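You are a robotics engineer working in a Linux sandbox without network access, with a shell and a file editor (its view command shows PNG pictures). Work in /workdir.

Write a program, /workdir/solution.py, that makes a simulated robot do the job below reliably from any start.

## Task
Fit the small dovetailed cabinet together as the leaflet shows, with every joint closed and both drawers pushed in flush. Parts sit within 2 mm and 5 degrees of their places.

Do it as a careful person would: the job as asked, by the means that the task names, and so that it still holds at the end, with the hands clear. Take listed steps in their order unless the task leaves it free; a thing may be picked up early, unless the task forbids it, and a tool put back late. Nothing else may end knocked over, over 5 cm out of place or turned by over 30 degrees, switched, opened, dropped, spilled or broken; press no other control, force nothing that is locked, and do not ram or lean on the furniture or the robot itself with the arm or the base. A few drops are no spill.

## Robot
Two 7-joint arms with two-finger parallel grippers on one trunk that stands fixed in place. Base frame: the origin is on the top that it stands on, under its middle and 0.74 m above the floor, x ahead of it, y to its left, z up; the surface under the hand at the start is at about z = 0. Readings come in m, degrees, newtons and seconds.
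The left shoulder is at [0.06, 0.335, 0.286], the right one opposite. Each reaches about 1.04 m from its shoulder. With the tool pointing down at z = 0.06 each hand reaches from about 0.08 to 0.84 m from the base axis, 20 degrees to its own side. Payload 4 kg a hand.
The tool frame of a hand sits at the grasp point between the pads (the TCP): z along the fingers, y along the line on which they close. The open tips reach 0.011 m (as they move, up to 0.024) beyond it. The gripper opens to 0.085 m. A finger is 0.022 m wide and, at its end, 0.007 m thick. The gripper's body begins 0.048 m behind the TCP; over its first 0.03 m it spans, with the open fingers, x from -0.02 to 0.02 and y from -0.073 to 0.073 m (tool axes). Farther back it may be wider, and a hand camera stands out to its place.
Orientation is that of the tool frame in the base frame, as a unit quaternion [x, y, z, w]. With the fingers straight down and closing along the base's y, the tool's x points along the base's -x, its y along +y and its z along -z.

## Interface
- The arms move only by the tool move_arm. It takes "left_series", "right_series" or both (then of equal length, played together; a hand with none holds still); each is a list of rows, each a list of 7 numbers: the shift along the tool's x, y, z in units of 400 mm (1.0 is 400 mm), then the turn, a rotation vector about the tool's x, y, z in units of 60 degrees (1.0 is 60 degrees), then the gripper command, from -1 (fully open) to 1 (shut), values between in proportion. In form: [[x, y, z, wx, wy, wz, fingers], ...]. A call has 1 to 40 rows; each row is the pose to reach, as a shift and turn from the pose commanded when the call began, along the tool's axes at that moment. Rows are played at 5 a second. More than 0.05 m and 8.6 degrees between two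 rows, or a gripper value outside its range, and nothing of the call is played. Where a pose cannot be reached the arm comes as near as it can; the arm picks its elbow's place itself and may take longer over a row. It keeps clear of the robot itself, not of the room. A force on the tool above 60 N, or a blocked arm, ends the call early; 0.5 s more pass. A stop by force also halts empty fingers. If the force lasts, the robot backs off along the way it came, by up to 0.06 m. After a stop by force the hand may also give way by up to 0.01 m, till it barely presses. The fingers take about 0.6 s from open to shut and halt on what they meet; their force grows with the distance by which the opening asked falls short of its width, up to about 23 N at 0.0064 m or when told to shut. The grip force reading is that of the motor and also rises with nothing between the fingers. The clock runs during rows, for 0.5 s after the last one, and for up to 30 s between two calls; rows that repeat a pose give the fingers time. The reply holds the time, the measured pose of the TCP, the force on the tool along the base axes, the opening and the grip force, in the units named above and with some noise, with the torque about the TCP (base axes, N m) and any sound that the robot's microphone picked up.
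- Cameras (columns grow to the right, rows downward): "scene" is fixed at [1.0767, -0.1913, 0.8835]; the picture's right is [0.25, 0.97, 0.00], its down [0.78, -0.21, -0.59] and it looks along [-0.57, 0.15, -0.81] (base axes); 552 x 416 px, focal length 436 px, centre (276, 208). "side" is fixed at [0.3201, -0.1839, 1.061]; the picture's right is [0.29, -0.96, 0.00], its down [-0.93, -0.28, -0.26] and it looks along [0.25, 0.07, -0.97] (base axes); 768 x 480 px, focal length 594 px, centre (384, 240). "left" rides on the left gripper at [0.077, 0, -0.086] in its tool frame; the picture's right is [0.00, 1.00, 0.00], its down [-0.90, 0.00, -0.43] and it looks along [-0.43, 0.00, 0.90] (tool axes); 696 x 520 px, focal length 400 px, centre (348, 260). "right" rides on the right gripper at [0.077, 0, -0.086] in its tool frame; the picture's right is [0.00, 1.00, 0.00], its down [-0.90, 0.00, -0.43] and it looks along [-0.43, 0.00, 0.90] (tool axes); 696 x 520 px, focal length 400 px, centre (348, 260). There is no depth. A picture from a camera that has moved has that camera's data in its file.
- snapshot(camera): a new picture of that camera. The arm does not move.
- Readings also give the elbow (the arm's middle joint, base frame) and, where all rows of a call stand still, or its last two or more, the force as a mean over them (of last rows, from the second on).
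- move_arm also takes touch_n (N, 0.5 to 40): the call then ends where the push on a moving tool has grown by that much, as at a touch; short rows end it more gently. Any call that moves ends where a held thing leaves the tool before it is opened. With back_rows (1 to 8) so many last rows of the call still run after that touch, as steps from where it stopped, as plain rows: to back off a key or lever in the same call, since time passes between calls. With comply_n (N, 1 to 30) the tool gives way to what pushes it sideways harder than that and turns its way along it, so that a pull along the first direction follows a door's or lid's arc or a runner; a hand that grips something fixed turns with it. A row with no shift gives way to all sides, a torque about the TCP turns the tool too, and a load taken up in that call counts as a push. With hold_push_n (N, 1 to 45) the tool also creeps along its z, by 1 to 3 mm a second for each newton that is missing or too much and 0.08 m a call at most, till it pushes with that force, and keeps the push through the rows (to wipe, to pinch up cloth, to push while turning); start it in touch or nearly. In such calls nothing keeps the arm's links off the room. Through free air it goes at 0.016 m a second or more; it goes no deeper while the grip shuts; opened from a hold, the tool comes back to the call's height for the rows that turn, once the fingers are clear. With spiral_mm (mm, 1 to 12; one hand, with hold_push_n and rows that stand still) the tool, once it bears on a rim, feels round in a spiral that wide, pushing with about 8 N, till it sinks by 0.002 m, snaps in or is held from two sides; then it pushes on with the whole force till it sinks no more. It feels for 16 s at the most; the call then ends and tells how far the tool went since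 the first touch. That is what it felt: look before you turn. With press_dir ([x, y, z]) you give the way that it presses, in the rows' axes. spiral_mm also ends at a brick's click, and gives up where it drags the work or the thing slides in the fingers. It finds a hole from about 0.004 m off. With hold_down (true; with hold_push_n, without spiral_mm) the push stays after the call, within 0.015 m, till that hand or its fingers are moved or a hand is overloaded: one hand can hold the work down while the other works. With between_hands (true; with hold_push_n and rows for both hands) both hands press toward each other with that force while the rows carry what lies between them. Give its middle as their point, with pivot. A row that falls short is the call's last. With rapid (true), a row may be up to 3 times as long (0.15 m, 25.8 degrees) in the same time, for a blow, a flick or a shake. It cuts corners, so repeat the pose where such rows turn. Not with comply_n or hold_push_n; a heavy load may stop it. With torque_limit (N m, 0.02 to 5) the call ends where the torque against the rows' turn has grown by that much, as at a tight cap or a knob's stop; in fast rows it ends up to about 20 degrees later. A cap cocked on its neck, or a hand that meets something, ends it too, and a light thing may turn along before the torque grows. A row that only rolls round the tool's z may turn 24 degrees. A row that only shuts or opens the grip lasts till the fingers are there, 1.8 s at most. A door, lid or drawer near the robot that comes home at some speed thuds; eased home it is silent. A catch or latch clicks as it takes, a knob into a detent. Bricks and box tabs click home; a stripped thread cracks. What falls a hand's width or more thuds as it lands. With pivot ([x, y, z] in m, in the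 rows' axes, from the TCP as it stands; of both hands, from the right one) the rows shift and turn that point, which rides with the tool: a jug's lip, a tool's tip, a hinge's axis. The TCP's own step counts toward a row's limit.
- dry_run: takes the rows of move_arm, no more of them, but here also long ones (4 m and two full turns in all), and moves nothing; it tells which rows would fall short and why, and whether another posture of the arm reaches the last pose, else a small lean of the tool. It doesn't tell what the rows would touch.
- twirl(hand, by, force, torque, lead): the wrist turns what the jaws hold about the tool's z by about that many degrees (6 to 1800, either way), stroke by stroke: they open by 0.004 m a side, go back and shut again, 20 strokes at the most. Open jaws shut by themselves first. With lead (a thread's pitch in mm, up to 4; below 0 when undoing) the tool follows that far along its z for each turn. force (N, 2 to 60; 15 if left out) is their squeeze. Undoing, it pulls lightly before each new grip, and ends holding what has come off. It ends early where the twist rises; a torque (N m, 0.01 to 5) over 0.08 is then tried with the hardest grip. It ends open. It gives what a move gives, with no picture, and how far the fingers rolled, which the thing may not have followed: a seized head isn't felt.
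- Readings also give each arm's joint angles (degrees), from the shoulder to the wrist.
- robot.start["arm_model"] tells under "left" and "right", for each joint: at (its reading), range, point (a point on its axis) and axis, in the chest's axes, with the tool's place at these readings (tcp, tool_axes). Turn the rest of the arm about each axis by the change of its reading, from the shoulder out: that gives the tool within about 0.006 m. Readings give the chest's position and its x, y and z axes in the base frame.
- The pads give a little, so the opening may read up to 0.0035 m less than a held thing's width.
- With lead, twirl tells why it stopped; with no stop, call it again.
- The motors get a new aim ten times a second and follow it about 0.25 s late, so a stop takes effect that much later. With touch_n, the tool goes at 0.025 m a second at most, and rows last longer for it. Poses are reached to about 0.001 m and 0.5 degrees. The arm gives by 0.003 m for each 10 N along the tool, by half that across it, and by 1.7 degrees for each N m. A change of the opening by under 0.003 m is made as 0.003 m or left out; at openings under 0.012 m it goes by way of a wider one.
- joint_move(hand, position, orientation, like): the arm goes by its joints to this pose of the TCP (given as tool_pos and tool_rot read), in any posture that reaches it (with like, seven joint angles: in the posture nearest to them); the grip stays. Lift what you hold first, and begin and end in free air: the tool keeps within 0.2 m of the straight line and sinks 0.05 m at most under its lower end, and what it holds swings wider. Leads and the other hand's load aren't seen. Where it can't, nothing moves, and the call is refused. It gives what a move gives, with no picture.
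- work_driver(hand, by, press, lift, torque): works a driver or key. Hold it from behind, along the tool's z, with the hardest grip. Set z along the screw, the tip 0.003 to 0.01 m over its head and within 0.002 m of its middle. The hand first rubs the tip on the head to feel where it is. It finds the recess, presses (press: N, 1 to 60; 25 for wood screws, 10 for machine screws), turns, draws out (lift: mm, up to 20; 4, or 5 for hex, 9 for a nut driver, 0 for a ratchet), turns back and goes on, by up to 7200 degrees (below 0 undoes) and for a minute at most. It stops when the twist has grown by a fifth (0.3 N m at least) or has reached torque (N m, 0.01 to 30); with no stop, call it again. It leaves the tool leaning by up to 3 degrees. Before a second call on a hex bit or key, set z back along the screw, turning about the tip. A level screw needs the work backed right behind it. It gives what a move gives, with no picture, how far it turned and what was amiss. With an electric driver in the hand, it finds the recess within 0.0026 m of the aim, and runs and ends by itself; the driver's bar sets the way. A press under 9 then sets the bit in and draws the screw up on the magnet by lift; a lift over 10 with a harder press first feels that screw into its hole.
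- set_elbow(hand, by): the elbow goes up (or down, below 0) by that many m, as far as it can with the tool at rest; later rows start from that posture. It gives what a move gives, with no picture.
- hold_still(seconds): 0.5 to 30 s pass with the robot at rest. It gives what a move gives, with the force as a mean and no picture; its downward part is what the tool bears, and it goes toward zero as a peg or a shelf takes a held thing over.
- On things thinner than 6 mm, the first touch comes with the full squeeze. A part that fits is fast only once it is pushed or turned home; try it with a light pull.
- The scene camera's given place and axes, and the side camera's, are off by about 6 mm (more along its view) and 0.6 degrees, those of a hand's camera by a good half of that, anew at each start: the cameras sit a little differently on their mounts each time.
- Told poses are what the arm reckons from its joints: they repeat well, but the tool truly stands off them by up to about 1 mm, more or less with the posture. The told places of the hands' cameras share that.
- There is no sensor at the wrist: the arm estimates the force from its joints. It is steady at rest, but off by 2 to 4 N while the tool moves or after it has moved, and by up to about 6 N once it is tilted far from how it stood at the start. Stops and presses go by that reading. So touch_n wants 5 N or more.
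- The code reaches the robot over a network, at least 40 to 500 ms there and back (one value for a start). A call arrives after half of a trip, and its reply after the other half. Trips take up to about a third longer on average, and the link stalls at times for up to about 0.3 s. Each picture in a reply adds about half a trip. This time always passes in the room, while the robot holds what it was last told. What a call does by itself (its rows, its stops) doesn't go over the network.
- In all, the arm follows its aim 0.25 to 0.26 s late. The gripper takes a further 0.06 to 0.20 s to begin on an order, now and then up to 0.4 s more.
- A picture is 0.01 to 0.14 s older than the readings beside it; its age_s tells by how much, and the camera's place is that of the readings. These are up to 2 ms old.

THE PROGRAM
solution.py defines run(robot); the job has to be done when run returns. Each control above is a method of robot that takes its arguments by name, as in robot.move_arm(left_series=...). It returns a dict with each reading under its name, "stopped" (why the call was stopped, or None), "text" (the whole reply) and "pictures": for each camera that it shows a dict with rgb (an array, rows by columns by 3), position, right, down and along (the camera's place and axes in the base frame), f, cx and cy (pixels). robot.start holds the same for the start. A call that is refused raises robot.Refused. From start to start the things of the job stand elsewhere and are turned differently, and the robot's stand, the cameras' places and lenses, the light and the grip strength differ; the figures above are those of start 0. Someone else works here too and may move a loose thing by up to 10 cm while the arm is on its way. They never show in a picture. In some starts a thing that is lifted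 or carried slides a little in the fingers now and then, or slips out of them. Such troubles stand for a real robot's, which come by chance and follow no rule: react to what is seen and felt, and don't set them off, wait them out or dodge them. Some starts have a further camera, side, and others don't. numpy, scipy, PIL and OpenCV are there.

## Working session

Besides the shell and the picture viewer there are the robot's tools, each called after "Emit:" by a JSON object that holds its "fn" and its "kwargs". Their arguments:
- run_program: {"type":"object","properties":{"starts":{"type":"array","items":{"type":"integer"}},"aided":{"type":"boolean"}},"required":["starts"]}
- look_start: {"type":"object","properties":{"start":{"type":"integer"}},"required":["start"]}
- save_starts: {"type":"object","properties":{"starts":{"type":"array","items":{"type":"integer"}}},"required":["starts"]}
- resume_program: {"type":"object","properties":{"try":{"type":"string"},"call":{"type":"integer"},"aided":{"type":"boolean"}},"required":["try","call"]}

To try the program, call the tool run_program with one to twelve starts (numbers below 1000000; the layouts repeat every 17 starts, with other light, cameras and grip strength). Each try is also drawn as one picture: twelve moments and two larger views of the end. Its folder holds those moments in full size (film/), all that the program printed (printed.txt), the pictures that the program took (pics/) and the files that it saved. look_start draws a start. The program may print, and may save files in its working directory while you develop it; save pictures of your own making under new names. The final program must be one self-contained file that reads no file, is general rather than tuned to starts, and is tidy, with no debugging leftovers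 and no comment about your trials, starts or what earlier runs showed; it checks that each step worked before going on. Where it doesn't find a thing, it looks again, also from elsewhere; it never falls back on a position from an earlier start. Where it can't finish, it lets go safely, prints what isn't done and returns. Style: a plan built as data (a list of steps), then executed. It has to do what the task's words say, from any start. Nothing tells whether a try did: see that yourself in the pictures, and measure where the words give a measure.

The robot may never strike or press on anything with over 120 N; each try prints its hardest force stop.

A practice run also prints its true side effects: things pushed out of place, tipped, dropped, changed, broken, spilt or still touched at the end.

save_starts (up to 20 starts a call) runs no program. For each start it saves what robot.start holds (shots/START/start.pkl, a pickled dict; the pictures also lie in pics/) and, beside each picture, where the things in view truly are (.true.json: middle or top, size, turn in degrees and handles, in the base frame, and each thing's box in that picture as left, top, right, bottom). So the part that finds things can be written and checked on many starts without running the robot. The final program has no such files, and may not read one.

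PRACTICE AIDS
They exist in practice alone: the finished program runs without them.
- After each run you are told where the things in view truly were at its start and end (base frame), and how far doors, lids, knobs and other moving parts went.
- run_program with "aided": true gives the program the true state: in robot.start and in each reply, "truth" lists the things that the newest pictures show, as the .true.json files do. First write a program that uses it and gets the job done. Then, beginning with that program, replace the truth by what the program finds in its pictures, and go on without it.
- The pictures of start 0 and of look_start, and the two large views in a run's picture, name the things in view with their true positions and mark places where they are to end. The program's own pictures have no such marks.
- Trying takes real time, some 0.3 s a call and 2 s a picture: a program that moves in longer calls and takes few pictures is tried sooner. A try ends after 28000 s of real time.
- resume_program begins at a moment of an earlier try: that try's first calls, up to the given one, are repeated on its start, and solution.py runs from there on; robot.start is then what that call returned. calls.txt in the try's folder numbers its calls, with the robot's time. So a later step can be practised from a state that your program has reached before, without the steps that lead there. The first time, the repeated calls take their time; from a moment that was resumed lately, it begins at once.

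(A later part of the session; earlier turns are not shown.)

View /tmp/m1.png

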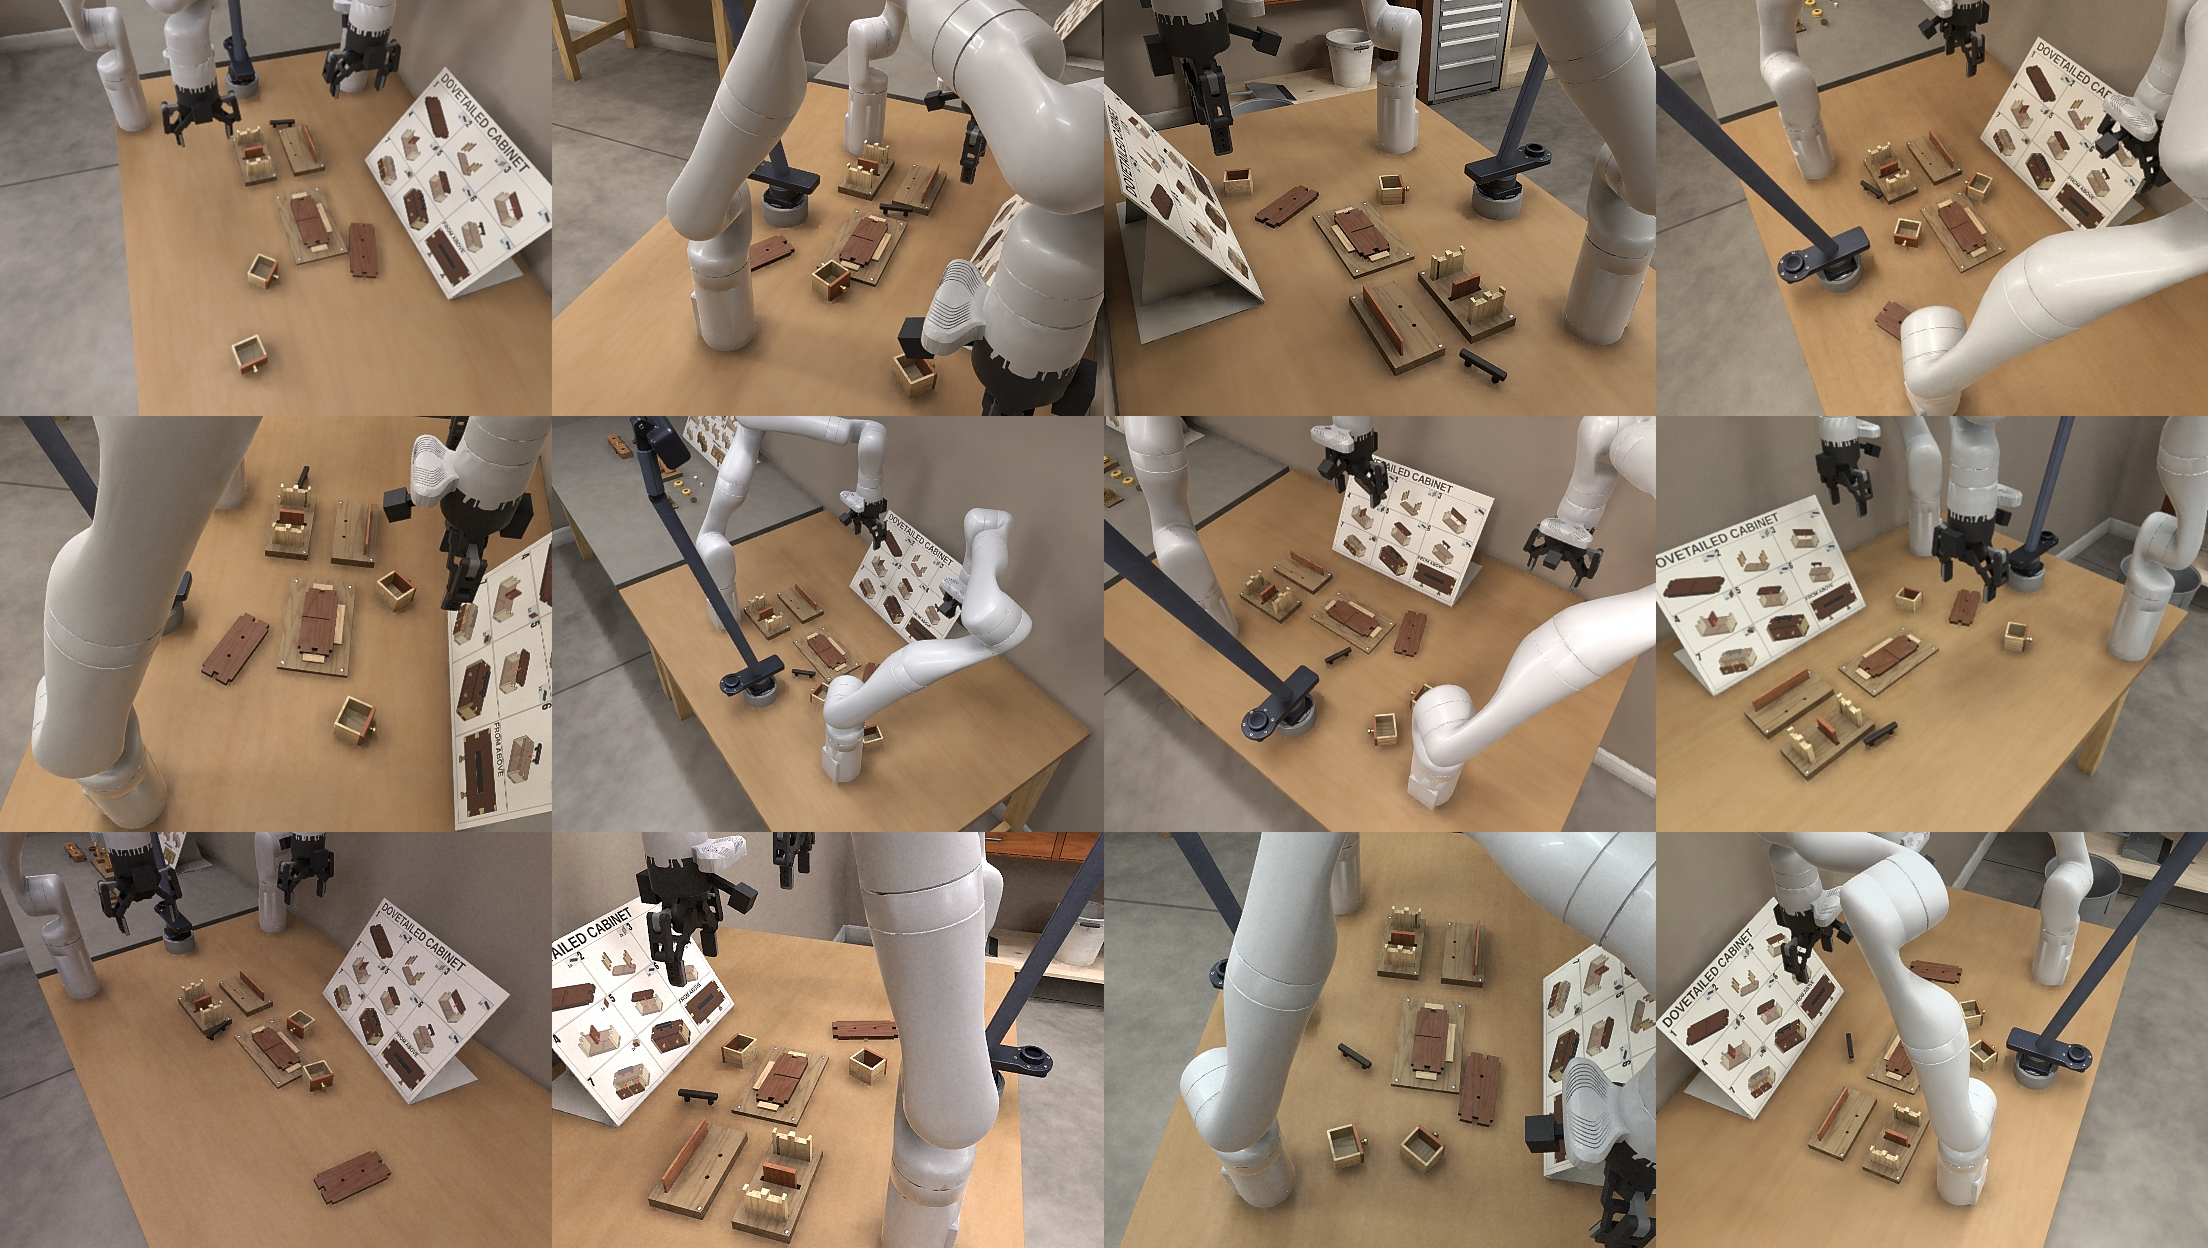

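```bash
cd /workdir; cat > tab.py <<'E'
import json,pickle,glob,sys
import numpy as np
for s in sorted(int(x.split('/')[1]) for x in glob.glob('shots/*')):
    seen={}
    for f in glob.glob(f'shots/{s}/pics/*.true.json'):
        for t in json.load(open(f))['things']:
            seen[(t['name'],tuple(t['centre']))]=t
    d=pickle.load(open(f'shots/{s}/start.pkl','rb'))
    print('---',s,list(d['pictures']),'L',d['left_tool_pos'],d['left_tool_rot'],'R',d['right_tool_pos'],d['right_tool_rot'],'chest',d['chest position'], 'f',d['pictures']['left']['f'],d['pictures']['right']['f'])
    for k in sorted(seen):
        t=seen[k]; print('  ',t['name'].ljust(15),t['centre'],t['size'],t['yaw'],t['tilt'],t['foot_top_z'])
E
python3 tab.py
```

```text
--- 0 ['scene', 'right', 'left', 'side'] L [0.4325, 0.1557, 0.3064] [0.0, 1.0, 0.0, 0.0] R [0.4319, -0.1578, 0.2508] [0.002, 1.0, 0.001, -0.002] chest [-0.0001, 0.0001, 0.2859] f 400.5 400.5
   back panel      [0.3, 0.117, 0.028] [0.127, 0.004, 0.04] 0.0 0 [0.008, 0.048]
   cabinet bottom  [0.53, 0.045, 0.014] [0.14, 0.06, 0.01] 0.0 0 [0.009, 0.019]
   cabinet handle  [0.198, 0.071, 0.015] [0.072, 0.012, 0.029] -100.0 0 [0.0, 0.029]
   cabinet side    [0.245, -0.035, 0.036] [0.01, 0.06, 0.059] 180.0 180 [0.006, 0.065]
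   cabinet side    [0.355, -0.035, 0.036] [0.01, 0.06, 0.059] 0.0 0 [0.006, 0.065]
   cabinet top     [0.632, 0.143, 0.005] [0.14, 0.06, 0.01] 161.0 0 [0.0, 0.01]
   divider         [0.3, -0.035, 0.029] [0.008, 0.049, 0.046] 0.0 0 [0.006, 0.052]
   leaflet         [0.58, 0.358, 0.133] [0.42, 0.193, 0.265] 3.0 0 [0.0, 0.265]
   small drawer    [0.639, -0.089, 0.02] [0.055, 0.062, 0.039] 141.0 0 [0.0, 0.039]
   small drawer    [0.809, -0.163, 0.02] [0.055, 0.062, 0.039] 99.0 0 [0.0, 0.039]
--- 1 ['scene', 'right', 'left', 'side'] L [0.3755, -0.0182, 0.2457] [0.0, 1.0, 0.0, 0.0] R [0.4997, -0.5466, 0.2982] [0.001, 1.0, 0.0, 0.0] chest [-0.0001, -0.0001, 0.2858] f 400.5 400.5
   back panel      [0.267, 0.2, 0.028] [0.127, 0.004, 0.04] -90.0 0 [0.008, 0.048]
   cabinet bottom  [0.195, -0.03, 0.014] [0.14, 0.06, 0.01] -90.0 0 [0.009, 0.019]
   cabinet handle  [0.222, 0.09, 0.015] [0.072, 0.012, 0.029] -165.0 0 [0.0, 0.029]
   cabinet side    [0.115, 0.145, 0.036] [0.01, 0.06, 0.059] -90.0 0 [0.006, 0.065]
   cabinet side    [0.115, 0.255, 0.036] [0.01, 0.06, 0.059] 90.0 180 [0.006, 0.065]
   cabinet top     [0.015, -0.149, 0.005] [0.14, 0.06, 0.01] -123.0 0 [0.0, 0.01]
   divider         [0.115, 0.2, 0.029] [0.008, 0.049, 0.046] -90.0 0 [0.006, 0.052]
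   leaflet         [0.499, 0.002, 0.133] [0.42, 0.193, 0.265] -97.0 0 [0.0, 0.265]
   small drawer    [0.186, -0.167, 0.02] [0.055, 0.062, 0.039] 70.0 0 [0.0, 0.039]
   small drawer    [0.384, -0.295, 0.02] [0.055, 0.062, 0.039] 138.0 0 [0.0, 0.039]
--- 2 ['scene', 'right', 'left', 'side'] L [0.5387, 0.0709, 0.3301] [0.001, 1.0, 0.0, 0.0] R [0.5086, -0.3711, 0.2982] [-0.001, 1.0, -0.001, 0.001] chest [-0.0002, 0.0001, 0.286] f 400.5 400.5
   back panel      [0.367, 0.2, 0.028] [0.127, 0.004, 0.04] -90.0 0 [0.008, 0.048]
   cabinet bottom  [0.295, -0.03, 0.014] [0.14, 0.06, 0.01] -90.0 0 [0.009, 0.019]
   cabinet handle  [0.276, 0.333, 0.015] [0.072, 0.012, 0.029] -65.0 0 [0.0, 0.029]
   cabinet side    [0.215, 0.145, 0.036] [0.01, 0.06, 0.059] -90.0 0 [0.006, 0.065]
   cabinet side    [0.215, 0.255, 0.036] [0.01, 0.06, 0.059] 90.0 180 [0.006, 0.065]
   cabinet top     [0.387, -0.19, 0.005] [0.14, 0.06, 0.01] 30.0 0 [0.0, 0.01]
   divider         [0.215, 0.2, 0.029] [0.008, 0.049, 0.046] -90.0 0 [0.006, 0.052]
   leaflet         [0.607, -0.152, 0.133] [0.42, 0.193, 0.265] -90.0 0 [0.0, 0.265]
   small drawer    [0.171, -0.126, 0.02] [0.055, 0.062, 0.039] -110.0 0 [0.0, 0.039]
   small drawer    [0.457, -0.307, 0.02] [0.055, 0.062, 0.039] -17.0 0 [0.0, 0.039]
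--- 3 ['scene', 'right', 'left', 'side'] L [0.413, 0.2015, 0.2887] [0.0, 1.0, 0.0, 0.0] R [0.4982, -0.2159, 0.2951] [0.0, 1.0, 0.001, 0.0] chest [0.0, -0.0001, 0.2859] f 400.5 400.5
   back panel      [0.367, 0.2, 0.028] [0.127, 0.004, 0.04] -90.0 0 [0.008, 0.048]
   cabinet bottom  [0.295, -0.03, 0.014] [0.14, 0.06, 0.01] -90.0 0 [0.009, 0.019]
   cabinet handle  [0.151, 0.171, 0.015] [0.072, 0.012, 0.029] -68.0 0 [0.0, 0.029]
   cabinet side    [0.215, 0.145, 0.036] [0.01, 0.06, 0.059] -90.0 0 [0.006, 0.065]
   cabinet side    [0.215, 0.255, 0.036] [0.01, 0.06, 0.059] 90.0 180 [0.006, 0.065]
   cabinet top     [0.074, -0.19, 0.005] [0.14, 0.06, 0.01] 118.0 0 [0.0, 0.01]
   divider         [0.215, 0.2, 0.029] [0.008, 0.049, 0.046] -90.0 0 [0.006, 0.052]
   leaflet         [0.612, 0.007, 0.133] [0.42, 0.193, 0.265] -85.0 0 [0.0, 0.265]
   small drawer    [0.17, 0.007, 0.02] [0.055, 0.062, 0.039] -40.0 0 [0.0, 0.039]
   small drawer    [0.389, 0.055, 0.02] [0.055, 0.062, 0.039] -146.0 0 [0.0, 0.039]
--- 4 ['scene', 'right', 'left', 'side'] L [0.4734, 0.2659, 0.2616] [0.001, 1.0, 0.0, 0.001] R [0.45, -0.0928, 0.3122] [0.0, 1.0, 0.001, 0.0] chest [0.0, -0.0001, 0.2856] f 400.5 400.5
   back panel      [0.367, 0.25, 0.028] [0.127, 0.004, 0.04] -90.0 0 [0.008, 0.048]
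   cabinet bottom  [0.295, 0.02, 0.014] [0.14, 0.06, 0.01] -90.0 0 [0.009, 0.019]
   cabinet handle  [0.221, 0.381, 0.015] [0.072, 0.012, 0.029] 81.0 0 [0.0, 0.029]
   cabinet side    [0.215, 0.195, 0.036] [0.01, 0.06, 0.059] -90.0 0 [0.006, 0.065]
   cabinet side    [0.215, 0.305, 0.036] [0.01, 0.06, 0.059] 90.0 180 [0.006, 0.065]
   cabinet top     [0.158, -0.051, 0.005] [0.14, 0.06, 0.01] -112.0 0 [0.0, 0.01]
   divider         [0.215, 0.25, 0.029] [0.008, 0.049, 0.046] -90.0 0 [0.006, 0.052]
   leaflet         [0.623, -0.098, 0.133] [0.42, 0.193, 0.265] -90.0 0 [0.0, 0.265]
   small drawer    [0.378, -0.169, 0.02] [0.055, 0.062, 0.039] 71.0 0 [0.0, 0.039]
   small drawer    [0.431, 0.109, 0.02] [0.055, 0.062, 0.039] 135.0 0 [0.0, 0.039]
--- 5 ['scene', 'right', 'left', 'side'] L [0.4477, 0.1046, 0.3075] [0.001, 1.0, -0.001, 0.0] R [0.4509, -0.3034, 0.2866] [0.001, 1.0, 0.001, 0.0] chest [0.0002, 0.0, 0.2859] f 400.5 400.5
   back panel      [0.317, 0.25, 0.028] [0.127, 0.004, 0.04] -90.0 0 [0.008, 0.048]
   cabinet bottom  [0.245, 0.02, 0.014] [0.14, 0.06, 0.01] -90.0 0 [0.009, 0.019]
   cabinet handle  [0.137, -0.019, 0.015] [0.072, 0.012, 0.029] -44.0 0 [0.0, 0.029]
   cabinet side    [0.165, 0.195, 0.036] [0.01, 0.06, 0.059] -90.0 0 [0.006, 0.065]
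   cabinet side    [0.165, 0.305, 0.036] [0.01, 0.06, 0.059] 90.0 180 [0.006, 0.065]
   cabinet top     [0.293, -0.15, 0.005] [0.14, 0.06, 0.01] 42.0 0 [0.0, 0.01]
   divider         [0.165, 0.25, 0.029] [0.008, 0.049, 0.046] -90.0 0 [0.006, 0.052]
   leaflet         [0.582, 0.021, 0.133] [0.42, 0.193, 0.265] -90.0 0 [0.0, 0.265]
   small drawer    [0.135, -0.113, 0.02] [0.055, 0.062, 0.039] -159.0 0 [0.0, 0.039]
   small drawer    [0.166, -0.302, 0.02] [0.055, 0.062, 0.039] 163.0 0 [0.0, 0.039]
--- 6 ['scene', 'right', 'left', 'side'] L [0.3661, 0.0875, 0.3508] [0.0, 1.0, 0.0, 0.0] R [0.5057, -0.3273, 0.2455] [0.0, 1.0, 0.0, 0.0] chest [0.0002, -0.0001, 0.2859] f 400.5 400.5
   back panel      [0.367, 0.3, 0.028] [0.127, 0.004, 0.04] -90.0 0 [0.008, 0.048]
   cabinet bottom  [0.295, 0.07, 0.014] [0.14, 0.06, 0.01] -90.0 0 [0.009, 0.019]
   cabinet handle  [0.177, 0.019, 0.015] [0.072, 0.012, 0.029] -22.0 0 [0.0, 0.029]
   cabinet side    [0.215, 0.245, 0.036] [0.01, 0.06, 0.059] -90.0 0 [0.006, 0.065]
   cabinet side    [0.215, 0.355, 0.036] [0.01, 0.06, 0.059] 90.0 180 [0.006, 0.065]
   cabinet top     [0.352, -0.079, 0.005] [0.14, 0.06, 0.01] -160.0 0 [0.0, 0.01]
   divider         [0.215, 0.3, 0.029] [0.008, 0.049, 0.046] -90.0 0 [0.006, 0.052]
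   leaflet         [0.581, 0.095, 0.133] [0.42, 0.193, 0.265] -88.0 0 [0.0, 0.265]
   small drawer    [0.085, -0.183, 0.02] [0.055, 0.062, 0.039] -138.0 0 [0.0, 0.039]
   small drawer    [0.201, -0.214, 0.02] [0.055, 0.062, 0.039] -178.0 0 [0.0, 0.039]
--- 7 ['scene', 'right', 'left', 'side'] L [0.4379, 0.1412, 0.2808] [-0.002, 1.0, -0.001, 0.001] R [0.3974, -0.2328, 0.2925] [0.0, 1.0, 0.0, 0.0] chest [-0.0001, 0.0002, 0.2856] f 400.5 400.5
   back panel      [0.7, -0.117, 0.028] [0.127, 0.004, 0.04] -180.0 0 [0.008, 0.048]
   cabinet bottom  [0.47, -0.045, 0.014] [0.14, 0.06, 0.01] -180.0 0 [0.009, 0.019]
   cabinet handle  [0.631, 0.107, 0.015] [0.072, 0.012, 0.029] 171.0 0 [0.0, 0.029]
   cabinet side    [0.645, 0.035, 0.036] [0.01, 0.06, 0.059] -180.0 0 [0.006, 0.065]
   cabinet side    [0.755, 0.035, 0.036] [0.01, 0.06, 0.059] 0.0 180 [0.006, 0.065]
   cabinet top     [0.206, -0.044, 0.005] [0.14, 0.06, 0.01] -151.0 0 [0.0, 0.01]
   divider         [0.7, 0.035, 0.029] [0.008, 0.049, 0.046] -180.0 0 [0.006, 0.052]
   leaflet         [0.59, -0.329, 0.133] [0.42, 0.193, 0.265] -179.0 0 [0.0, 0.265]
   small drawer    [0.223, 0.136, 0.02] [0.055, 0.062, 0.039] -152.0 0 [0.0, 0.039]
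   small drawer    [0.29, -0.16, 0.02] [0.055, 0.062, 0.039] -71.0 0 [0.0, 0.039]
--- 8 ['scene', 'right', 'left', 'side'] L [0.4193, 0.1881, 0.2889] [-0.002, 1.0, 0.001, 0.001] R [0.4175, -0.1943, 0.3369] [0.0, 1.0, 0.0, 0.001] chest [0.0, 0.0001, 0.2859] f 400.5 400.5
   back panel      [0.35, 0.067, 0.028] [0.127, 0.004, 0.04] 0.0 0 [0.008, 0.048]
   cabinet bottom  [0.58, -0.005, 0.014] [0.14, 0.06, 0.01] 0.0 0 [0.009, 0.019]
   cabinet handle  [0.451, -0.097, 0.015] [0.072, 0.012, 0.029] -70.0 0 [0.0, 0.029]
   cabinet side    [0.295, -0.085, 0.036] [0.01, 0.06, 0.059] 180.0 180 [0.006, 0.065]
   cabinet side    [0.405, -0.085, 0.036] [0.01, 0.06, 0.059] 0.0 0 [0.006, 0.065]
   cabinet top     [0.936, -0.066, 0.005] [0.14, 0.06, 0.01] -99.0 0 [0.0, 0.01]
   divider         [0.35, -0.085, 0.029] [0.008, 0.049, 0.046] 0.0 0 [0.006, 0.052]
   leaflet         [0.691, 0.285, 0.133] [0.42, 0.193, 0.265] -12.0 0 [0.0, 0.265]
   small drawer    [0.551, 0.087, 0.02] [0.055, 0.062, 0.039] 11.0 0 [0.0, 0.039]
   small drawer    [0.718, 0.022, 0.02] [0.055, 0.062, 0.039] 77.0 0 [0.0, 0.039]
--- 9 ['scene', 'right', 'left', 'side'] L [0.415, 0.198, 0.3057] [0.001, 1.0, 0.0, 0.0] R [0.3666, -0.0872, 0.3477] [0.0, 1.0, 0.0, 0.0] chest [0.0, -0.0002, 0.2858] f 400.5 400.5
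   back panel      [0.417, 0.3, 0.028] [0.127, 0.004, 0.04] -90.0 0 [0.008, 0.048]
   cabinet bottom  [0.345, 0.07, 0.014] [0.14, 0.06, 0.01] -90.0 0 [0.009, 0.019]
   cabinet handle  [0.47, 0.166, 0.015] [0.072, 0.012, 0.029] -173.0 0 [0.0, 0.029]
   cabinet side    [0.265, 0.245, 0.036] [0.01, 0.06, 0.059] -90.0 0 [0.006, 0.065]
   cabinet side    [0.265, 0.355, 0.036] [0.01, 0.06, 0.059] 90.0 180 [0.006, 0.065]
   cabinet top     [0.236, -0.146, 0.005] [0.14, 0.06, 0.01] -162.0 0 [0.0, 0.01]
   divider         [0.265, 0.3, 0.029] [0.008, 0.049, 0.046] -90.0 0 [0.006, 0.052]
   leaflet         [0.658, 0.045, 0.133] [0.42, 0.193, 0.265] -93.0 0 [0.0, 0.265]
   small drawer    [0.197, -0.012, 0.02] [0.055, 0.062, 0.039] -25.0 0 [0.0, 0.039]
   small drawer    [0.461, 0.019, 0.02] [0.055, 0.062, 0.039] 79.0 0 [0.0, 0.039]
--- 10 ['scene', 'right', 'left', 'side'] L [0.5433, 0.014, 0.3271] [0.0, 1.0, 0.0, 0.0] R [0.4731, -0.396, 0.3275] [0.0, 1.0, -0.001, 0.001] chest [-0.0, -0.0, 0.2859] f 400.5 400.5
   back panel      [0.367, 0.2, 0.028] [0.127, 0.004, 0.04] -90.0 0 [0.008, 0.048]
   cabinet bottom  [0.295, -0.03, 0.014] [0.14, 0.06, 0.01] -90.0 0 [0.009, 0.019]
   cabinet handle  [0.163, -0.091, 0.015] [0.072, 0.012, 0.029] 151.0 0 [0.0, 0.029]
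   cabinet side    [0.215, 0.145, 0.036] [0.01, 0.06, 0.059] -90.0 0 [0.006, 0.065]
   cabinet side    [0.215, 0.255, 0.036] [0.01, 0.06, 0.059] 90.0 180 [0.006, 0.065]
   cabinet top     [0.392, -0.115, 0.005] [0.14, 0.06, 0.01] 85.0 0 [0.0, 0.01]
   divider         [0.215, 0.2, 0.029] [0.008, 0.049, 0.046] -90.0 0 [0.006, 0.052]
   leaflet         [0.601, -0.054, 0.133] [0.42, 0.193, 0.265] -91.0 0 [0.0, 0.265]
   small drawer    [0.183, -0.261, 0.02] [0.055, 0.062, 0.039] 114.0 0 [0.0, 0.039]
   small drawer    [0.305, -0.245, 0.02] [0.055, 0.062, 0.039] 146.0 0 [0.0, 0.039]
--- 11 ['scene', 'right', 'left', 'side'] L [0.4252, 0.1751, 0.3535] [0.0, 1.0, 0.0, 0.0] R [0.4272, -0.1688, 0.2703] [-0.001, 1.0, 0.0, 0.0] chest [0.0001, -0.0001, 0.286] f 400.5 400.5
   back panel      [0.367, 0.3, 0.028] [0.127, 0.004, 0.04] -90.0 0 [0.008, 0.048]
   cabinet bottom  [0.295, 0.07, 0.014] [0.14, 0.06, 0.01] -90.0 0 [0.009, 0.019]
   cabinet handle  [0.427, 0.115, 0.015] [0.072, 0.012, 0.029] -56.0 0 [0.0, 0.029]
   cabinet side    [0.215, 0.245, 0.036] [0.01, 0.06, 0.059] -90.0 0 [0.006, 0.065]
   cabinet side    [0.215, 0.355, 0.036] [0.01, 0.06, 0.059] 90.0 180 [0.006, 0.065]
   cabinet top     [0.343, -0.21, 0.005] [0.14, 0.06, 0.01] -169.0 0 [0.0, 0.01]
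   divider         [0.215, 0.3, 0.029] [0.008, 0.049, 0.046] -90.0 0 [0.006, 0.052]
   leaflet         [0.63, 0.16, 0.133] [0.42, 0.193, 0.265] -89.0 0 [0.0, 0.265]
   small drawer    [0.123, 0.009, 0.02] [0.055, 0.062, 0.039] -26.0 0 [0.0, 0.039]
   small drawer    [0.192, -0.099, 0.02] [0.055, 0.062, 0.039] -54.0 0 [0.0, 0.039]
--- 12 ['scene', 'right', 'left', 'side'] L [0.4239, 0.1791, 0.329] [0.0, 1.0, 0.0, 0.0] R [0.4239, -0.1788, 0.3059] [-0.001, 1.0, 0.0, 0.0] chest [0.0001, -0.0002, 0.2858] f 400.5 400.5
   back panel      [0.35, 0.067, 0.028] [0.127, 0.004, 0.04] 0.0 0 [0.008, 0.048]
   cabinet bottom  [0.58, -0.005, 0.014] [0.14, 0.06, 0.01] 0.0 0 [0.009, 0.019]
   cabinet handle  [0.582, -0.098, 0.015] [0.072, 0.012, 0.029] -6.0 0 [0.0, 0.029]
   cabinet side    [0.295, -0.085, 0.036] [0.01, 0.06, 0.059] 180.0 180 [0.006, 0.065]
   cabinet side    [0.405, -0.085, 0.036] [0.01, 0.06, 0.059] 0.0 0 [0.006, 0.065]
   cabinet top     [0.648, -0.142, 0.005] [0.14, 0.06, 0.01] 14.0 0 [0.0, 0.01]
   divider         [0.35, -0.085, 0.029] [0.008, 0.049, 0.046] 0.0 0 [0.006, 0.052]
   leaflet         [0.625, 0.319, 0.133] [0.42, 0.193, 0.265] 1.0 0 [0.0, 0.265]
   small drawer    [0.602, 0.135, 0.02] [0.055, 0.062, 0.039] -156.0 0 [0.0, 0.039]
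   small drawer    [0.826, -0.177, 0.02] [0.055, 0.062, 0.039] 163.0 0 [0.0, 0.039]
--- 13 ['scene', 'right', 'left', 'side'] L [0.4417, 0.4449, 0.3095] [0.0, 1.0, 0.0, 0.0] R [0.3763, -0.0122, 0.3275] [0.001, 1.0, 0.001, 0.001] chest [0.0001, 0.0, 0.2858] f 400.5 400.5
   back panel      [0.367, 0.35, 0.028] [0.127, 0.004, 0.04] -90.0 0 [0.008, 0.048]
   cabinet bottom  [0.295, 0.12, 0.014] [0.14, 0.06, 0.01] -90.0 0 [0.009, 0.019]
   cabinet handle  [0.268, 0.399, 0.015] [0.072, 0.012, 0.029] 96.0 0 [0.0, 0.029]
   cabinet side    [0.215, 0.295, 0.036] [0.01, 0.06, 0.059] -90.0 0 [0.006, 0.065]
   cabinet side    [0.215, 0.405, 0.036] [0.01, 0.06, 0.059] 90.0 180 [0.006, 0.065]
   cabinet top     [0.131, 0.063, 0.005] [0.14, 0.06, 0.01] -75.0 0 [0.0, 0.01]
   divider         [0.215, 0.35, 0.029] [0.008, 0.049, 0.046] -90.0 0 [0.006, 0.052]
   leaflet         [0.579, 0.035, 0.133] [0.42, 0.193, 0.265] -91.0 0 [0.0, 0.265]
   small drawer    [0.231, -0.208, 0.02] [0.055, 0.062, 0.039] 8.0 0 [0.0, 0.039]
   small drawer    [0.402, 0.122, 0.02] [0.055, 0.062, 0.039] 67.0 0 [0.0, 0.039]
--- 14 ['scene', 'right', 'left', 'side'] L [0.5432, -0.021, 0.2965] [0.001, 1.0, 0.0, 0.001] R [0.5161, -0.483, 0.2869] [0.0, 1.0, 0.0, 0.0] chest [0.0, 0.0001, 0.2859] f 400.5 400.5
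   back panel      [0.317, 0.2, 0.028] [0.127, 0.004, 0.04] -90.0 0 [0.008, 0.048]
   cabinet bottom  [0.245, -0.03, 0.014] [0.14, 0.06, 0.01] -90.0 0 [0.009, 0.019]
   cabinet handle  [0.087, -0.095, 0.015] [0.072, 0.012, 0.029] -113.0 0 [0.0, 0.029]
   cabinet side    [0.165, 0.145, 0.036] [0.01, 0.06, 0.059] -90.0 0 [0.006, 0.065]
   cabinet side    [0.165, 0.255, 0.036] [0.01, 0.06, 0.059] 90.0 180 [0.006, 0.065]
   cabinet top     [0.118, -0.128, 0.005] [0.14, 0.06, 0.01] -119.0 0 [0.0, 0.01]
   divider         [0.165, 0.2, 0.029] [0.008, 0.049, 0.046] -90.0 0 [0.006, 0.052]
   leaflet         [0.546, -0.076, 0.133] [0.42, 0.193, 0.265] -98.0 0 [0.0, 0.265]
   small drawer    [0.184, -0.267, 0.02] [0.055, 0.062, 0.039] -96.0 0 [0.0, 0.039]
   small drawer    [0.338, -0.22, 0.02] [0.055, 0.062, 0.039] 99.0 0 [0.0, 0.039]
--- 15 ['scene', 'right', 'left', 'side'] L [0.5063, 0.1966, 0.267] [0.001, 1.0, 0.0, 0.0] R [0.4802, -0.2542, 0.3063] [0.001, 1.0, 0.0, 0.0] chest [-0.0, 0.0001, 0.2857] f 400.5 400.5
   back panel      [0.317, 0.2, 0.028] [0.127, 0.004, 0.04] -90.0 0 [0.008, 0.048]
   cabinet bottom  [0.245, -0.03, 0.014] [0.14, 0.06, 0.01] -90.0 0 [0.009, 0.019]
   cabinet handle  [0.394, 0.161, 0.015] [0.072, 0.012, 0.029] -85.0 0 [0.0, 0.029]
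   cabinet side    [0.165, 0.145, 0.036] [0.01, 0.06, 0.059] -90.0 0 [0.006, 0.065]
   cabinet side    [0.165, 0.255, 0.036] [0.01, 0.06, 0.059] 90.0 180 [0.006, 0.065]
   cabinet top     [0.341, -0.291, 0.005] [0.14, 0.06, 0.01] -176.0 0 [0.0, 0.01]
   divider         [0.165, 0.2, 0.029] [0.008, 0.049, 0.046] -90.0 0 [0.006, 0.052]
   leaflet         [0.562, 0.001, 0.133] [0.42, 0.193, 0.265] -87.0 0 [0.0, 0.265]
   small drawer    [0.111, 0.049, 0.02] [0.055, 0.062, 0.039] 96.0 0 [0.0, 0.039]
   small drawer    [0.345, 0.053, 0.02] [0.055, 0.062, 0.039] 98.0 0 [0.0, 0.039]
--- 16 ['scene', 'right', 'left', 'side'] L [0.537, 0.0831, 0.285] [0.001, 1.0, 0.0, 0.0] R [0.4704, -0.273, 0.2863] [0.002, 1.0, 0.001, 0.001] chest [0.0, -0.0, 0.2857] f 400.5 400.5
   back panel      [0.417, 0.3, 0.028] [0.127, 0.004, 0.04] -90.0 0 [0.008, 0.048]
   cabinet bottom  [0.345, 0.07, 0.014] [0.14, 0.06, 0.01] -90.0 0 [0.009, 0.019]
   cabinet handle  [0.43, 0.017, 0.009] [0.072, 0.012, 0.029] -53.0 103 [0.0, 0.018]
   cabinet side    [0.265, 0.245, 0.036] [0.01, 0.06, 0.059] -90.0 0 [0.006, 0.065]
   cabinet side    [0.265, 0.355, 0.036] [0.01, 0.06, 0.059] 90.0 180 [0.006, 0.065]
   cabinet top     [0.319, -0.148, 0.005] [0.14, 0.06, 0.01] -1.0 0 [0.0, 0.01]
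   divider         [0.265, 0.3, 0.029] [0.008, 0.049, 0.046] -90.0 0 [0.006, 0.052]
   leaflet         [0.644, 0.032, 0.133] [0.42, 0.193, 0.265] -100.0 0 [0.0, 0.265]
   small drawer    [0.181, -0.22, 0.02] [0.055, 0.062, 0.039] -55.0 0 [0.0, 0.039]
   small drawer    [0.244, -0.32, 0.02] [0.055, 0.062, 0.039] -127.0 0 [0.0, 0.039]
```

```bash
cd /workdir; mkdir -p dev; cat > dev/base.py <<'E'
import numpy as np, cv2, time, os, pickle
from scipy.spatial.transform import Rotation as Rot, Slerp

def Rz(deg): return Rot.from_euler('z', deg, degrees=True).as_matrix()
def Rx(deg): return Rot.from_euler('x', deg, degrees=True).as_matrix()
def Ry(deg): return Rot.from_euler('y', deg, degrees=True).as_matrix()
DOWN = np.diag([-1., 1., -1.])
CAM_P = np.array([0.077, 0, -0.086])
CAM_R = np.array([[0, 1, 0], [-0.903, 0, -0.43], [-0.43, 0, 0.903]]).T

class Bot:
    def __init__(s, robot):
        s.r = robot; s.last = robot.start; s.grip = {'left': -1., 'right': -1.}
        s.shots = []
    def pose(s, h):
        return np.array(s.last[h + '_tool_pos']), Rot.from_quat(s.last[h + '_tool_rot']).as_matrix()
    def rows(s, h, p, R, g=None, step=0.045, turn=8., hold=0):
        p0, R0 = s.pose(h)
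        d = R0.T @ (np.array(p) - p0); w = Rot.from_matrix(R0.T @ R).as_rotvec(degrees=True)
        n = int(max(1, np.ceil(np.linalg.norm(d) / step), np.ceil(np.linalg.norm(w) / turn)))
        if g is not None: s.grip[h] = g
        rows = [list(d * (i + 1) / n / 0.4) + list(w * (i + 1) / n / 60) + [s.grip[h]] for i in range(n)]
        return rows + [rows[-1]] * hold
    def go(s, h, p, R, g=None, step=0.045, turn=8., hold=0, **kw):
        rows = s.rows(h, p, R, g, step, turn, hold)
        s.last = s.r.move_arm(**{h + '_series': rows}, **kw)
        pp, RR = s.pose(h)
        print('go', h, np.round(p, 4), 'err mm', np.round((pp - p) * 1000, 1), 'deg', np.round(Rot.from_matrix(RR @ R.T).as_rotvec(degrees=True), 2), 'F', s.last[h + '_force'], 'w', s.last[h + '_width'], 'stop', s.last['stopped'], 'pics', list(s.last.get('pictures', {})), 'q', s.last[h + '_joint angles'], 't', s.last['clock'])
        return s.last
    def snap(s, cam):
        r = s.r.snapshot(camera=cam)
        return r['pictures'][cam]
    def look(s, h, target, dist, yaw, elev):
        """camera looks at target from dist; heading yaw; elev 90 = straight down"""
        a = np.array([np.cos(np.radians(elev)), 0, -np.sin(np.radians(elev))])
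        C = Rz(yaw) @ np.array([[0, 1, 0], np.cross(a, [0, 1, 0]), a]).T
        R = C @ CAM_R.T
        R = Rot.from_matrix(R).as_matrix()
        p = np.array(target) - dist * C[:, 2] - R @ CAM_P
        return p, R
E
cat > solution.py <<'E'
import os, sys
print(os.getcwd(), os.listdir('.'), __file__)
def run(robot):
    print([a for a in dir(robot) if not a.startswith('_')])
    print(robot.start.get('truth'))
    r = robot.move_arm(left_series=[[0,0,-0.05,0,0,0,-1]])
    print({k:(v if k!='pictures' else list(v)) for k,v in r.items()})
    r = robot.snapshot(camera='left')
    print({k:(v if k!='pictures' else list(v)) for k,v in r.items()})
    r = robot.dry_run(left_series=[[0,0,0.1,0,0,3,-1],[0,0,0.1,0,0,-3,-1],[-3,0,0.1,0,0,-3,-1]])
    print({k:(v if k!='pictures' else list(v)) for k,v in r.items()})
E
```

```text
(no output)
```

Emit:
{"fn": "run_program", "kwargs": {"starts": [3], "aided": true}}

```text
start 3: the program ran to its end; ended at 1 s after 3 calls; force stops 0; side effects: none; picture: runs/002_start3/film.png
truly, at the start (base frame, m): cabinet top middle [0.074, -0.19, 0.005], turned 118.0 degrees; cabinet side middle [0.215, 0.255, 0.036], turned 90.0 degrees; small drawer middle [0.17, 0.007, 0.02], turned -40.0 degrees; cabinet side middle [0.215, 0.145, 0.036], turned -90.0 degrees; small drawer middle [0.389, 0.055, 0.02], turned -146.0 degrees; divider middle [0.215, 0.2, 0.029], turned -90.0 degrees; back panel middle [0.367, 0.2, 0.028], turned -90.0 degrees; cabinet handle middle [0.151, 0.171, 0.015], turned -68.0 degrees; leaflet middle [0.612, 0.007, 0.133], turned -85.0 degrees; cabinet bottom middle [0.295, -0.03, 0.014], turned -90.0 degrees
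truly, at the end (base frame, m): cabinet top middle [0.074, -0.19, 0.005], turned 118.0 degrees; cabinet side middle [0.215, 0.255, 0.036], turned 90.0 degrees; small drawer middle [0.17, 0.007, 0.02], turned -40.0 degrees; cabinet side middle [0.215, 0.145, 0.036], turned -90.0 degrees; small drawer middle [0.389, 0.055, 0.02], turned -146.0 degrees; divider middle [0.215, 0.2, 0.029], turned -90.0 degrees; back panel middle [0.367, 0.2, 0.028], turned -90.0 degrees; cabinet handle middle [0.151, 0.171, 0.015], turned -68.0 degrees; leaflet middle [0.612, 0.007, 0.133], turned -85.0 degrees; cabinet bottom middle [0.295, -0.03, 0.014], turned -90.0 degrees
: [0.008, 0.049, 0.046], 'yaw': -90.0, 'tilt': 0, 'foot_top_z': [0.006, 0.052]}, {'name': 'back panel', 'centre': [0.367, 0.2, 0.028], 'size': [0.127, 0.004, 0.04], 'yaw': -90.0, 'tilt': 0, 'foot_top_z': [0.008, 0.048]}, {'name': 'cabinet handle', 'centre': [0.151, 0.171, 0.015], 'size': [0.072, 0.012, 0.029], 'yaw': -68.0, 'tilt': 0, 'foot_top_z': [0.0, 0.029]}, {'name': 'leaflet', 'centre': [0.612, 0.007, 0.133], 'size': [0.42, 0.193, 0.265], 'yaw': -85.0, 'tilt': 0, 'foot_top_z': [0.0, 0.265]}, {'name': 'cabinet bottom', 'centre': [0.295, -0.03, 0.014], 'size': [0.14, 0.06, 0.01], 'yaw': -90.0, 'tilt': 0, 'foot_top_z': [0.009, 0.019]}], 'pictures': ['left']}
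{'stopped': None, 'text': 'left hand would fall short: row 1, 2, 3 (row 1: joint 6, 7 at its end (1 is at the shoulder); short by 0.02 m and 94.0 degrees; no clear posture reaches the last pose from here)', 'left hand would fall short': 'row 1, 2, 3 (row 1: joint 6, 7 at its end (1 is at the shoulder); short by 0.02 m and 94.0 degrees; no clear posture reaches the last pose from here)', 'truth': [{'name': 'cabinet top', 'centre': [0.074, -0.19, 0.005], 'size': [0.14, 0.06, 0.01], 'yaw': 118.0, 'tilt': 0, 'foot_top_z': [0.0, 0.01]}, {'name': 'cabinet side', 'centre': [0.215, 0.255, 0.036], 'size': [0.01, 0.06, 0.059], 'yaw': 90.0, 'tilt': 180, 'foot_top_z': [0.006, 0.065]}, {'name': 'small drawer', 'centre': [0.17, 0.007, 0.02], 'size': [0.055, 0.062, 0.039], 'yaw': -40.0, 'tilt': 0, 'foot_top_z': [0.0, 0.039]}, {'name': 'cabinet side', 'centre': [0.215, 0.145, 0.036], 'size': [0.01, 0.06, 0.059], 'yaw': -90.0, 'tilt': 0, 'foot_top_z': [0.006, 0.065]}, {'name': 'small drawer', 'centre': [0.389, 0.055, 0.02], 'size': [0.055, 0.062, 0.039], 'yaw': -146.0, 'tilt': 0, 'foot_top_z': [0.0, 0.039]}, {'name': 'divider', 'centre': [0.215, 0.2, 0.029], 'size': [0.008, 0.049, 0.046], 'yaw': -90.0, 'tilt': 0, 'foot_top_z': [0.006, 0.052]}, {'name': 'back panel', 'centre': [0.367, 0.2, 0.028], 'size': [0.127, 0.004, 0.04], 'yaw': -90.0, 'tilt': 0, 'foot_top_z': [0.008, 0.048]}, {'name': 'cabinet handle', 'centre': [0.151, 0.171, 0.015], 'size': [0.072, 0.012, 0.029], 'yaw': -68.0, 'tilt': 0, 'foot_top_z': [0.0, 0.029]}, {'name': 'leaflet', 'centre': [0.612, 0.007, 0.133], 'size': [0.42, 0.193, 0.265], 'yaw': -85.0, 'tilt': 0, 'foot_top_z': [0.0, 0.265]}, {'name': 'cabinet bottom', 'centre': [0.295, -0.03, 0.014], 'size': [0.14, 0.06, 0.01], 'yaw': -90.0, 'tilt': 0, 'foot_top_z': [0.009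, 0.019]}], 'pictures': []}
```

```bash
cd /workdir; ls -R runs | head -40; cut -c1-900 runs/002_start3/printed.txt; cat runs/002_start3/calls.txt
```

```text
runs:
002_start3

runs/002_start3:
calls.txt
film
film.png
pics
printed.txt
solution.py

runs/002_start3/film:
00_0s.png
01_0s.png
02_0s.png
03_0s.png
04_0s.png
05_0s.png
06_1s.png
07_1s.png
08_1s.png
09_1s.png
10_1s.png
11_1s.png

runs/002_start3/pics:
000_left.json
000_left.png
000_right.json
000_right.png
000_scene.json
000_scene.png
000_side.json
000_side.png
002_left.json
002_left.png
/workdir/runs/002_start3 ['.link', 'solution.py', 'printed.txt', 'pics'] solution.py
['Refused', 'start']
[{'name': 'cabinet top', 'centre': [0.074, -0.19, 0.005], 'size': [0.14, 0.06, 0.01], 'yaw': 118.0, 'tilt': 0, 'foot_top_z': [0.0, 0.01]}, {'name': 'cabinet side', 'centre': [0.215, 0.255, 0.036], 'size': [0.01, 0.06, 0.059], 'yaw': 90.0, 'tilt': 180, 'foot_top_z': [0.006, 0.065]}, {'name': 'small drawer', 'centre': [0.17, 0.007, 0.02], 'size': [0.055, 0.062, 0.039], 'yaw': -40.0, 'tilt': 0, 'foot_top_z': [0.0, 0.039]}, {'name': 'cabinet side', 'centre': [0.215, 0.145, 0.036], 'size': [0.01, 0.06, 0.059], 'yaw': -90.0, 'tilt': 0, 'foot_top_z': [0.006, 0.065]}, {'name': 'small drawer', 'centre': [0.389, 0.055, 0.02], 'size': [0.055, 0.062, 0.039], 'yaw': -146.0, 'tilt': 0, 'foot_top_z': [0.0, 0.039]}, {'name': 'divider', 'centre': [0.215, 0.2, 0.029], 'size': [0.008, 0.049, 0.046], 'yaw': -90.0, 'tilt': 0, 'foot_top_z': [0.006, 0.052]}, {'name': 'back panel', 'centre': [0.367, 0.2, 0.028]
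{'stopped': None, 'text': "clock: 0.8\nleft_tool_pos: [0.4128, 0.2021, 0.3092]\nleft_tool_rot: [0.0, 1.0, 0.0, 0.001]\nleft_force: [1.0, -0.7, 0.3]\nleft_torque: [0.05, 0.05, -0.03]\nleft_width: 0.0851\nleft_grip_force: 0.0\nleft_joint angles: [-6.1, 12.1, -31.9, 94.5, 6.6, 75.2, 153.2]\nleft_elbow: [0.144, 0.3449, 0.698]\nright_tool_pos: [0.4981, -0.2159, 0.295]\nright_tool_rot: [0.0, 1.0, 0.001, 0.0]\nright_force: [0.3, -0.2, 0.1]\nright_torque: [0.01, 0.02, -0.03]\nright_width: 0.0851\nright_grip_force: 0.1\nright_joint angles: [-22.1, 32.8, -62.4, 82.0, 28.9, 82.4, 139.9]\nright_elbow: [0.263, -0.4221, 0.6429]\nleft joints allow a turn about the tool's z of: [80.0, -340.0]\nchest position: [0.0, -0.0001, 0.2859]\nchest axes: [[1.0, 0.0, 0.0], [0.0, 1.0, 0.0], [0.0, 0.0, 1.0]]", 'clock': 0.8, 'left_tool_pos': [0.4128, 0.2021, 0.3092], 'left_tool_rot': [0.0, 1.0, 0.0, 0.001], 'left_for
{'stopped': None, 'text': 'taken', 'taken': '', 'truth': [{'name': 'cabinet top', 'centre': [0.074, -0.19, 0.005], 'size': [0.14, 0.06, 0.01], 'yaw': 118.0, 'tilt': 0, 'foot_top_z': [0.0, 0.01]}, {'name': 'cabinet side', 'centre': [0.215, 0.255, 0.036], 'size': [0.01, 0.06, 0.059], 'yaw': 90.0, 'tilt': 180, 'foot_top_z': [0.006, 0.065]}, {'name': 'small drawer', 'centre': [0.17, 0.007, 0.02], 'size': [0.055, 0.062, 0.039], 'yaw': -40.0, 'tilt': 0, 'foot_top_z': [0.0, 0.039]}, {'name': 'cabinet side', 'centre': [0.215, 0.145, 0.036], 'size': [0.01, 0.06, 0.059], 'yaw': -90.0, 'tilt': 0, 'foot_top_z': [0.006, 0.065]}, {'name': 'small drawer', 'centre': [0.389, 0.055, 0.02], 'size': [0.055, 0.062, 0.039], 'yaw': -146.0, 'tilt': 0, 'foot_top_z': [0.0, 0.039]}, {'name': 'divider', 'centre': [0.215, 0.2, 0.029], 'size': [0.008, 0.049, 0.046], 'yaw': -90.0, 'tilt': 0, 'foot_top_z': [0.006, 0.05
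{'stopped': None, 'text': 'left hand would fall short: row 1, 2, 3 (row 1: joint 6, 7 at its end (1 is at the shoulder); short by 0.02 m and 94.0 degrees; no clear posture reaches the last pose from here)', 'left hand would fall short': 'row 1, 2, 3 (row 1: joint 6, 7 at its end (1 is at the shoulder); short by 0.02 m and 94.0 degrees; no clear posture reaches the last pose from here)', 'truth': [{'name': 'cabinet top', 'centre': [0.074, -0.19, 0.005], 'size': [0.14, 0.06, 0.01], 'yaw': 118.0, 'tilt': 0, 'foot_top_z': [0.0, 0.01]}, {'name': 'cabinet side', 'centre': [0.215, 0.255, 0.036], 'size': [0.01, 0.06, 0.059], 'yaw': 90.0, 'tilt': 180, 'foot_top_z': [0.006, 0.065]}, {'name': 'small drawer', 'centre': [0.17, 0.007, 0.02], 'size': [0.055, 0.062, 0.039], 'yaw': -40.0, 'tilt': 0, 'foot_top_z': [0.0, 0.039]}, {'name': 'cabinet side', 'centre': [0.215, 0.145, 0.036], 'size': [0.01, 0.06
1 0.8 s move_arm
2 0.8 s snapshot
3 0.9 s dry_run
```

```bash
cd /workdir; cat > dev/e1.py <<'E'
def run(robot):
    b = Bot(robot)
    b.go('right', [0.35,-0.4,0.35], DOWN)
    for (y,z,d) in [(0.007,0.133,0.33),(0.13,0.17,0.17),(0.0,0.17,0.17),(-0.12,0.17,0.17),(-0.12,0.07,0.17),(0.0,0.07,0.17),(0.13,0.07,0.17)]:
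        x = 0.612+(z-0.133)*0.728 - (y-0.007)*np.tan(np.radians(5))
        p,R = b.look('left',[x,y,z],d+0.03,5,45)
        b.go('left',p,R); b.snap('left')
E
cat dev/base.py dev/e1.py > solution.py
```

```text
(no output)
```

Emit:
{"fn": "run_program", "kwargs": {"starts": [3]}}

```text
start 3: the program ran to its end; ended at 16 s after 15 calls; force stops 0; side effects: none; picture: runs/003_start3/film.png
truly, at the start (base frame, m): cabinet top middle [0.074, -0.19, 0.005], turned 118.0 degrees; cabinet side middle [0.215, 0.255, 0.036], turned 90.0 degrees; small drawer middle [0.17, 0.007, 0.02], turned -40.0 degrees; cabinet side middle [0.215, 0.145, 0.036], turned -90.0 degrees; small drawer middle [0.389, 0.055, 0.02], turned -146.0 degrees; divider middle [0.215, 0.2, 0.029], turned -90.0 degrees; back panel middle [0.367, 0.2, 0.028], turned -90.0 degrees; cabinet handle middle [0.151, 0.171, 0.015], turned -68.0 degrees; leaflet middle [0.612, 0.007, 0.133], turned -85.0 degrees; cabinet bottom middle [0.295, -0.03, 0.014], turned -90.0 degrees
truly, at the end (base frame, m): cabinet top middle [0.074, -0.19, 0.005], turned 118.0 degrees; cabinet side middle [0.215, 0.255, 0.036], turned 90.0 degrees; small drawer middle [0.17, 0.007, 0.02], turned -40.0 degrees; cabinet side middle [0.215, 0.145, 0.036], turned -90.0 degrees; small drawer middle [0.389, 0.055, 0.02], turned -146.0 degrees; divider middle [0.215, 0.2, 0.029], turned -90.0 degrees; back panel middle [0.367, 0.2, 0.028], turned -90.0 degrees; cabinet handle middle [0.151, 0.171, 0.015], turned -68.0 degrees; leaflet middle [0.612, 0.007, 0.133], turned -85.0 degrees; cabinet bottom middle [0.295, -0.03, 0.014], turned -90.0 degrees
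go right [ 0.35 -0.4   0.35] err mm [-0.2  0.   0. ] deg [ 0.23 -0.11  0.  ] F [1.5, 0.8, 1.4] w 0.0851 stop None pics [] q [-92.9, 18.4, -99.5, 98.8, 18.0, 84.4, 171.1] t 2.1
go left [ 0.4594 -0.0064  0.3323] err mm [0.3 1.4 0.1] deg [0.06 0.07 0.01] F [-0.7, 0.8, -0.3] w 0.0851 stop None pics [] q [28.4, 23.4, -31.7, 79.2, 30.6, 73.2, 110.8] t 4.4
go left [0.5882 0.1265 0.2561] err mm [-0.  -1.3  0.9] deg [-0.15 -0.3  -0.03] F [-0.6, 1.1, -0.3] w 0.0851 stop None pics [] q [8.1, 28.8, -29.0, 85.2, 30.8, 56.3, 128.3] t 6.8
go left [ 0.5996 -0.0035  0.2561] err mm [ 0.2  0.7 -0.8] deg [0.05 0.29 0.01] F [0.5, 1.1, -0.8] w 0.0851 stop None pics [] q [24.3, 39.5, -27.2, 66.5, 34.2, 67.4, 120.2] t 8.9
go left [ 0.6101 -0.1235  0.2561] err mm [-0.5  0.2  0.5] deg [ 0.19 -0.17  0.03] F [1.0, 0.9, -0.4] w 0.0851 stop None pics [] q [38.9, 53.3, -24.5, 38.0, 36.5, 81.2, 120.2] t 10.1
go left [ 0.5373 -0.1235  0.1561] err mm [ 1.  -1.4 -0. ] deg [-0.16  0.06 -0.03] F [-0.6, 1.3, 0.2] w 0.0851 stop None pics [] q [40.1, 49.3, -23.0, 65.8, 38.9, 62.0, 103.8] t 12.1
go left [ 0.5268 -0.0035  0.1561] err mm [0.2 0.6 0.7] deg [-0.47 -0.09 -0.19] F [1.2, 1.0, -0.4] w 0.0851 stop None pics [] q [28.4, 37.5, -23.6, 89.8, 40.0, 48.8, 103.8] t 13.4
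go left [0.5154 0.1265 0.1561] err mm [-0.8 -0.2 -0. ] deg [0.59 0.09 0.33] F [-0.2, 0.8, -1.5] w 0.0851 stop None pics [] q [14.1, 28.5, -24.3, 106.7, 40.4, 38.7, 110.3] t 15.4
```

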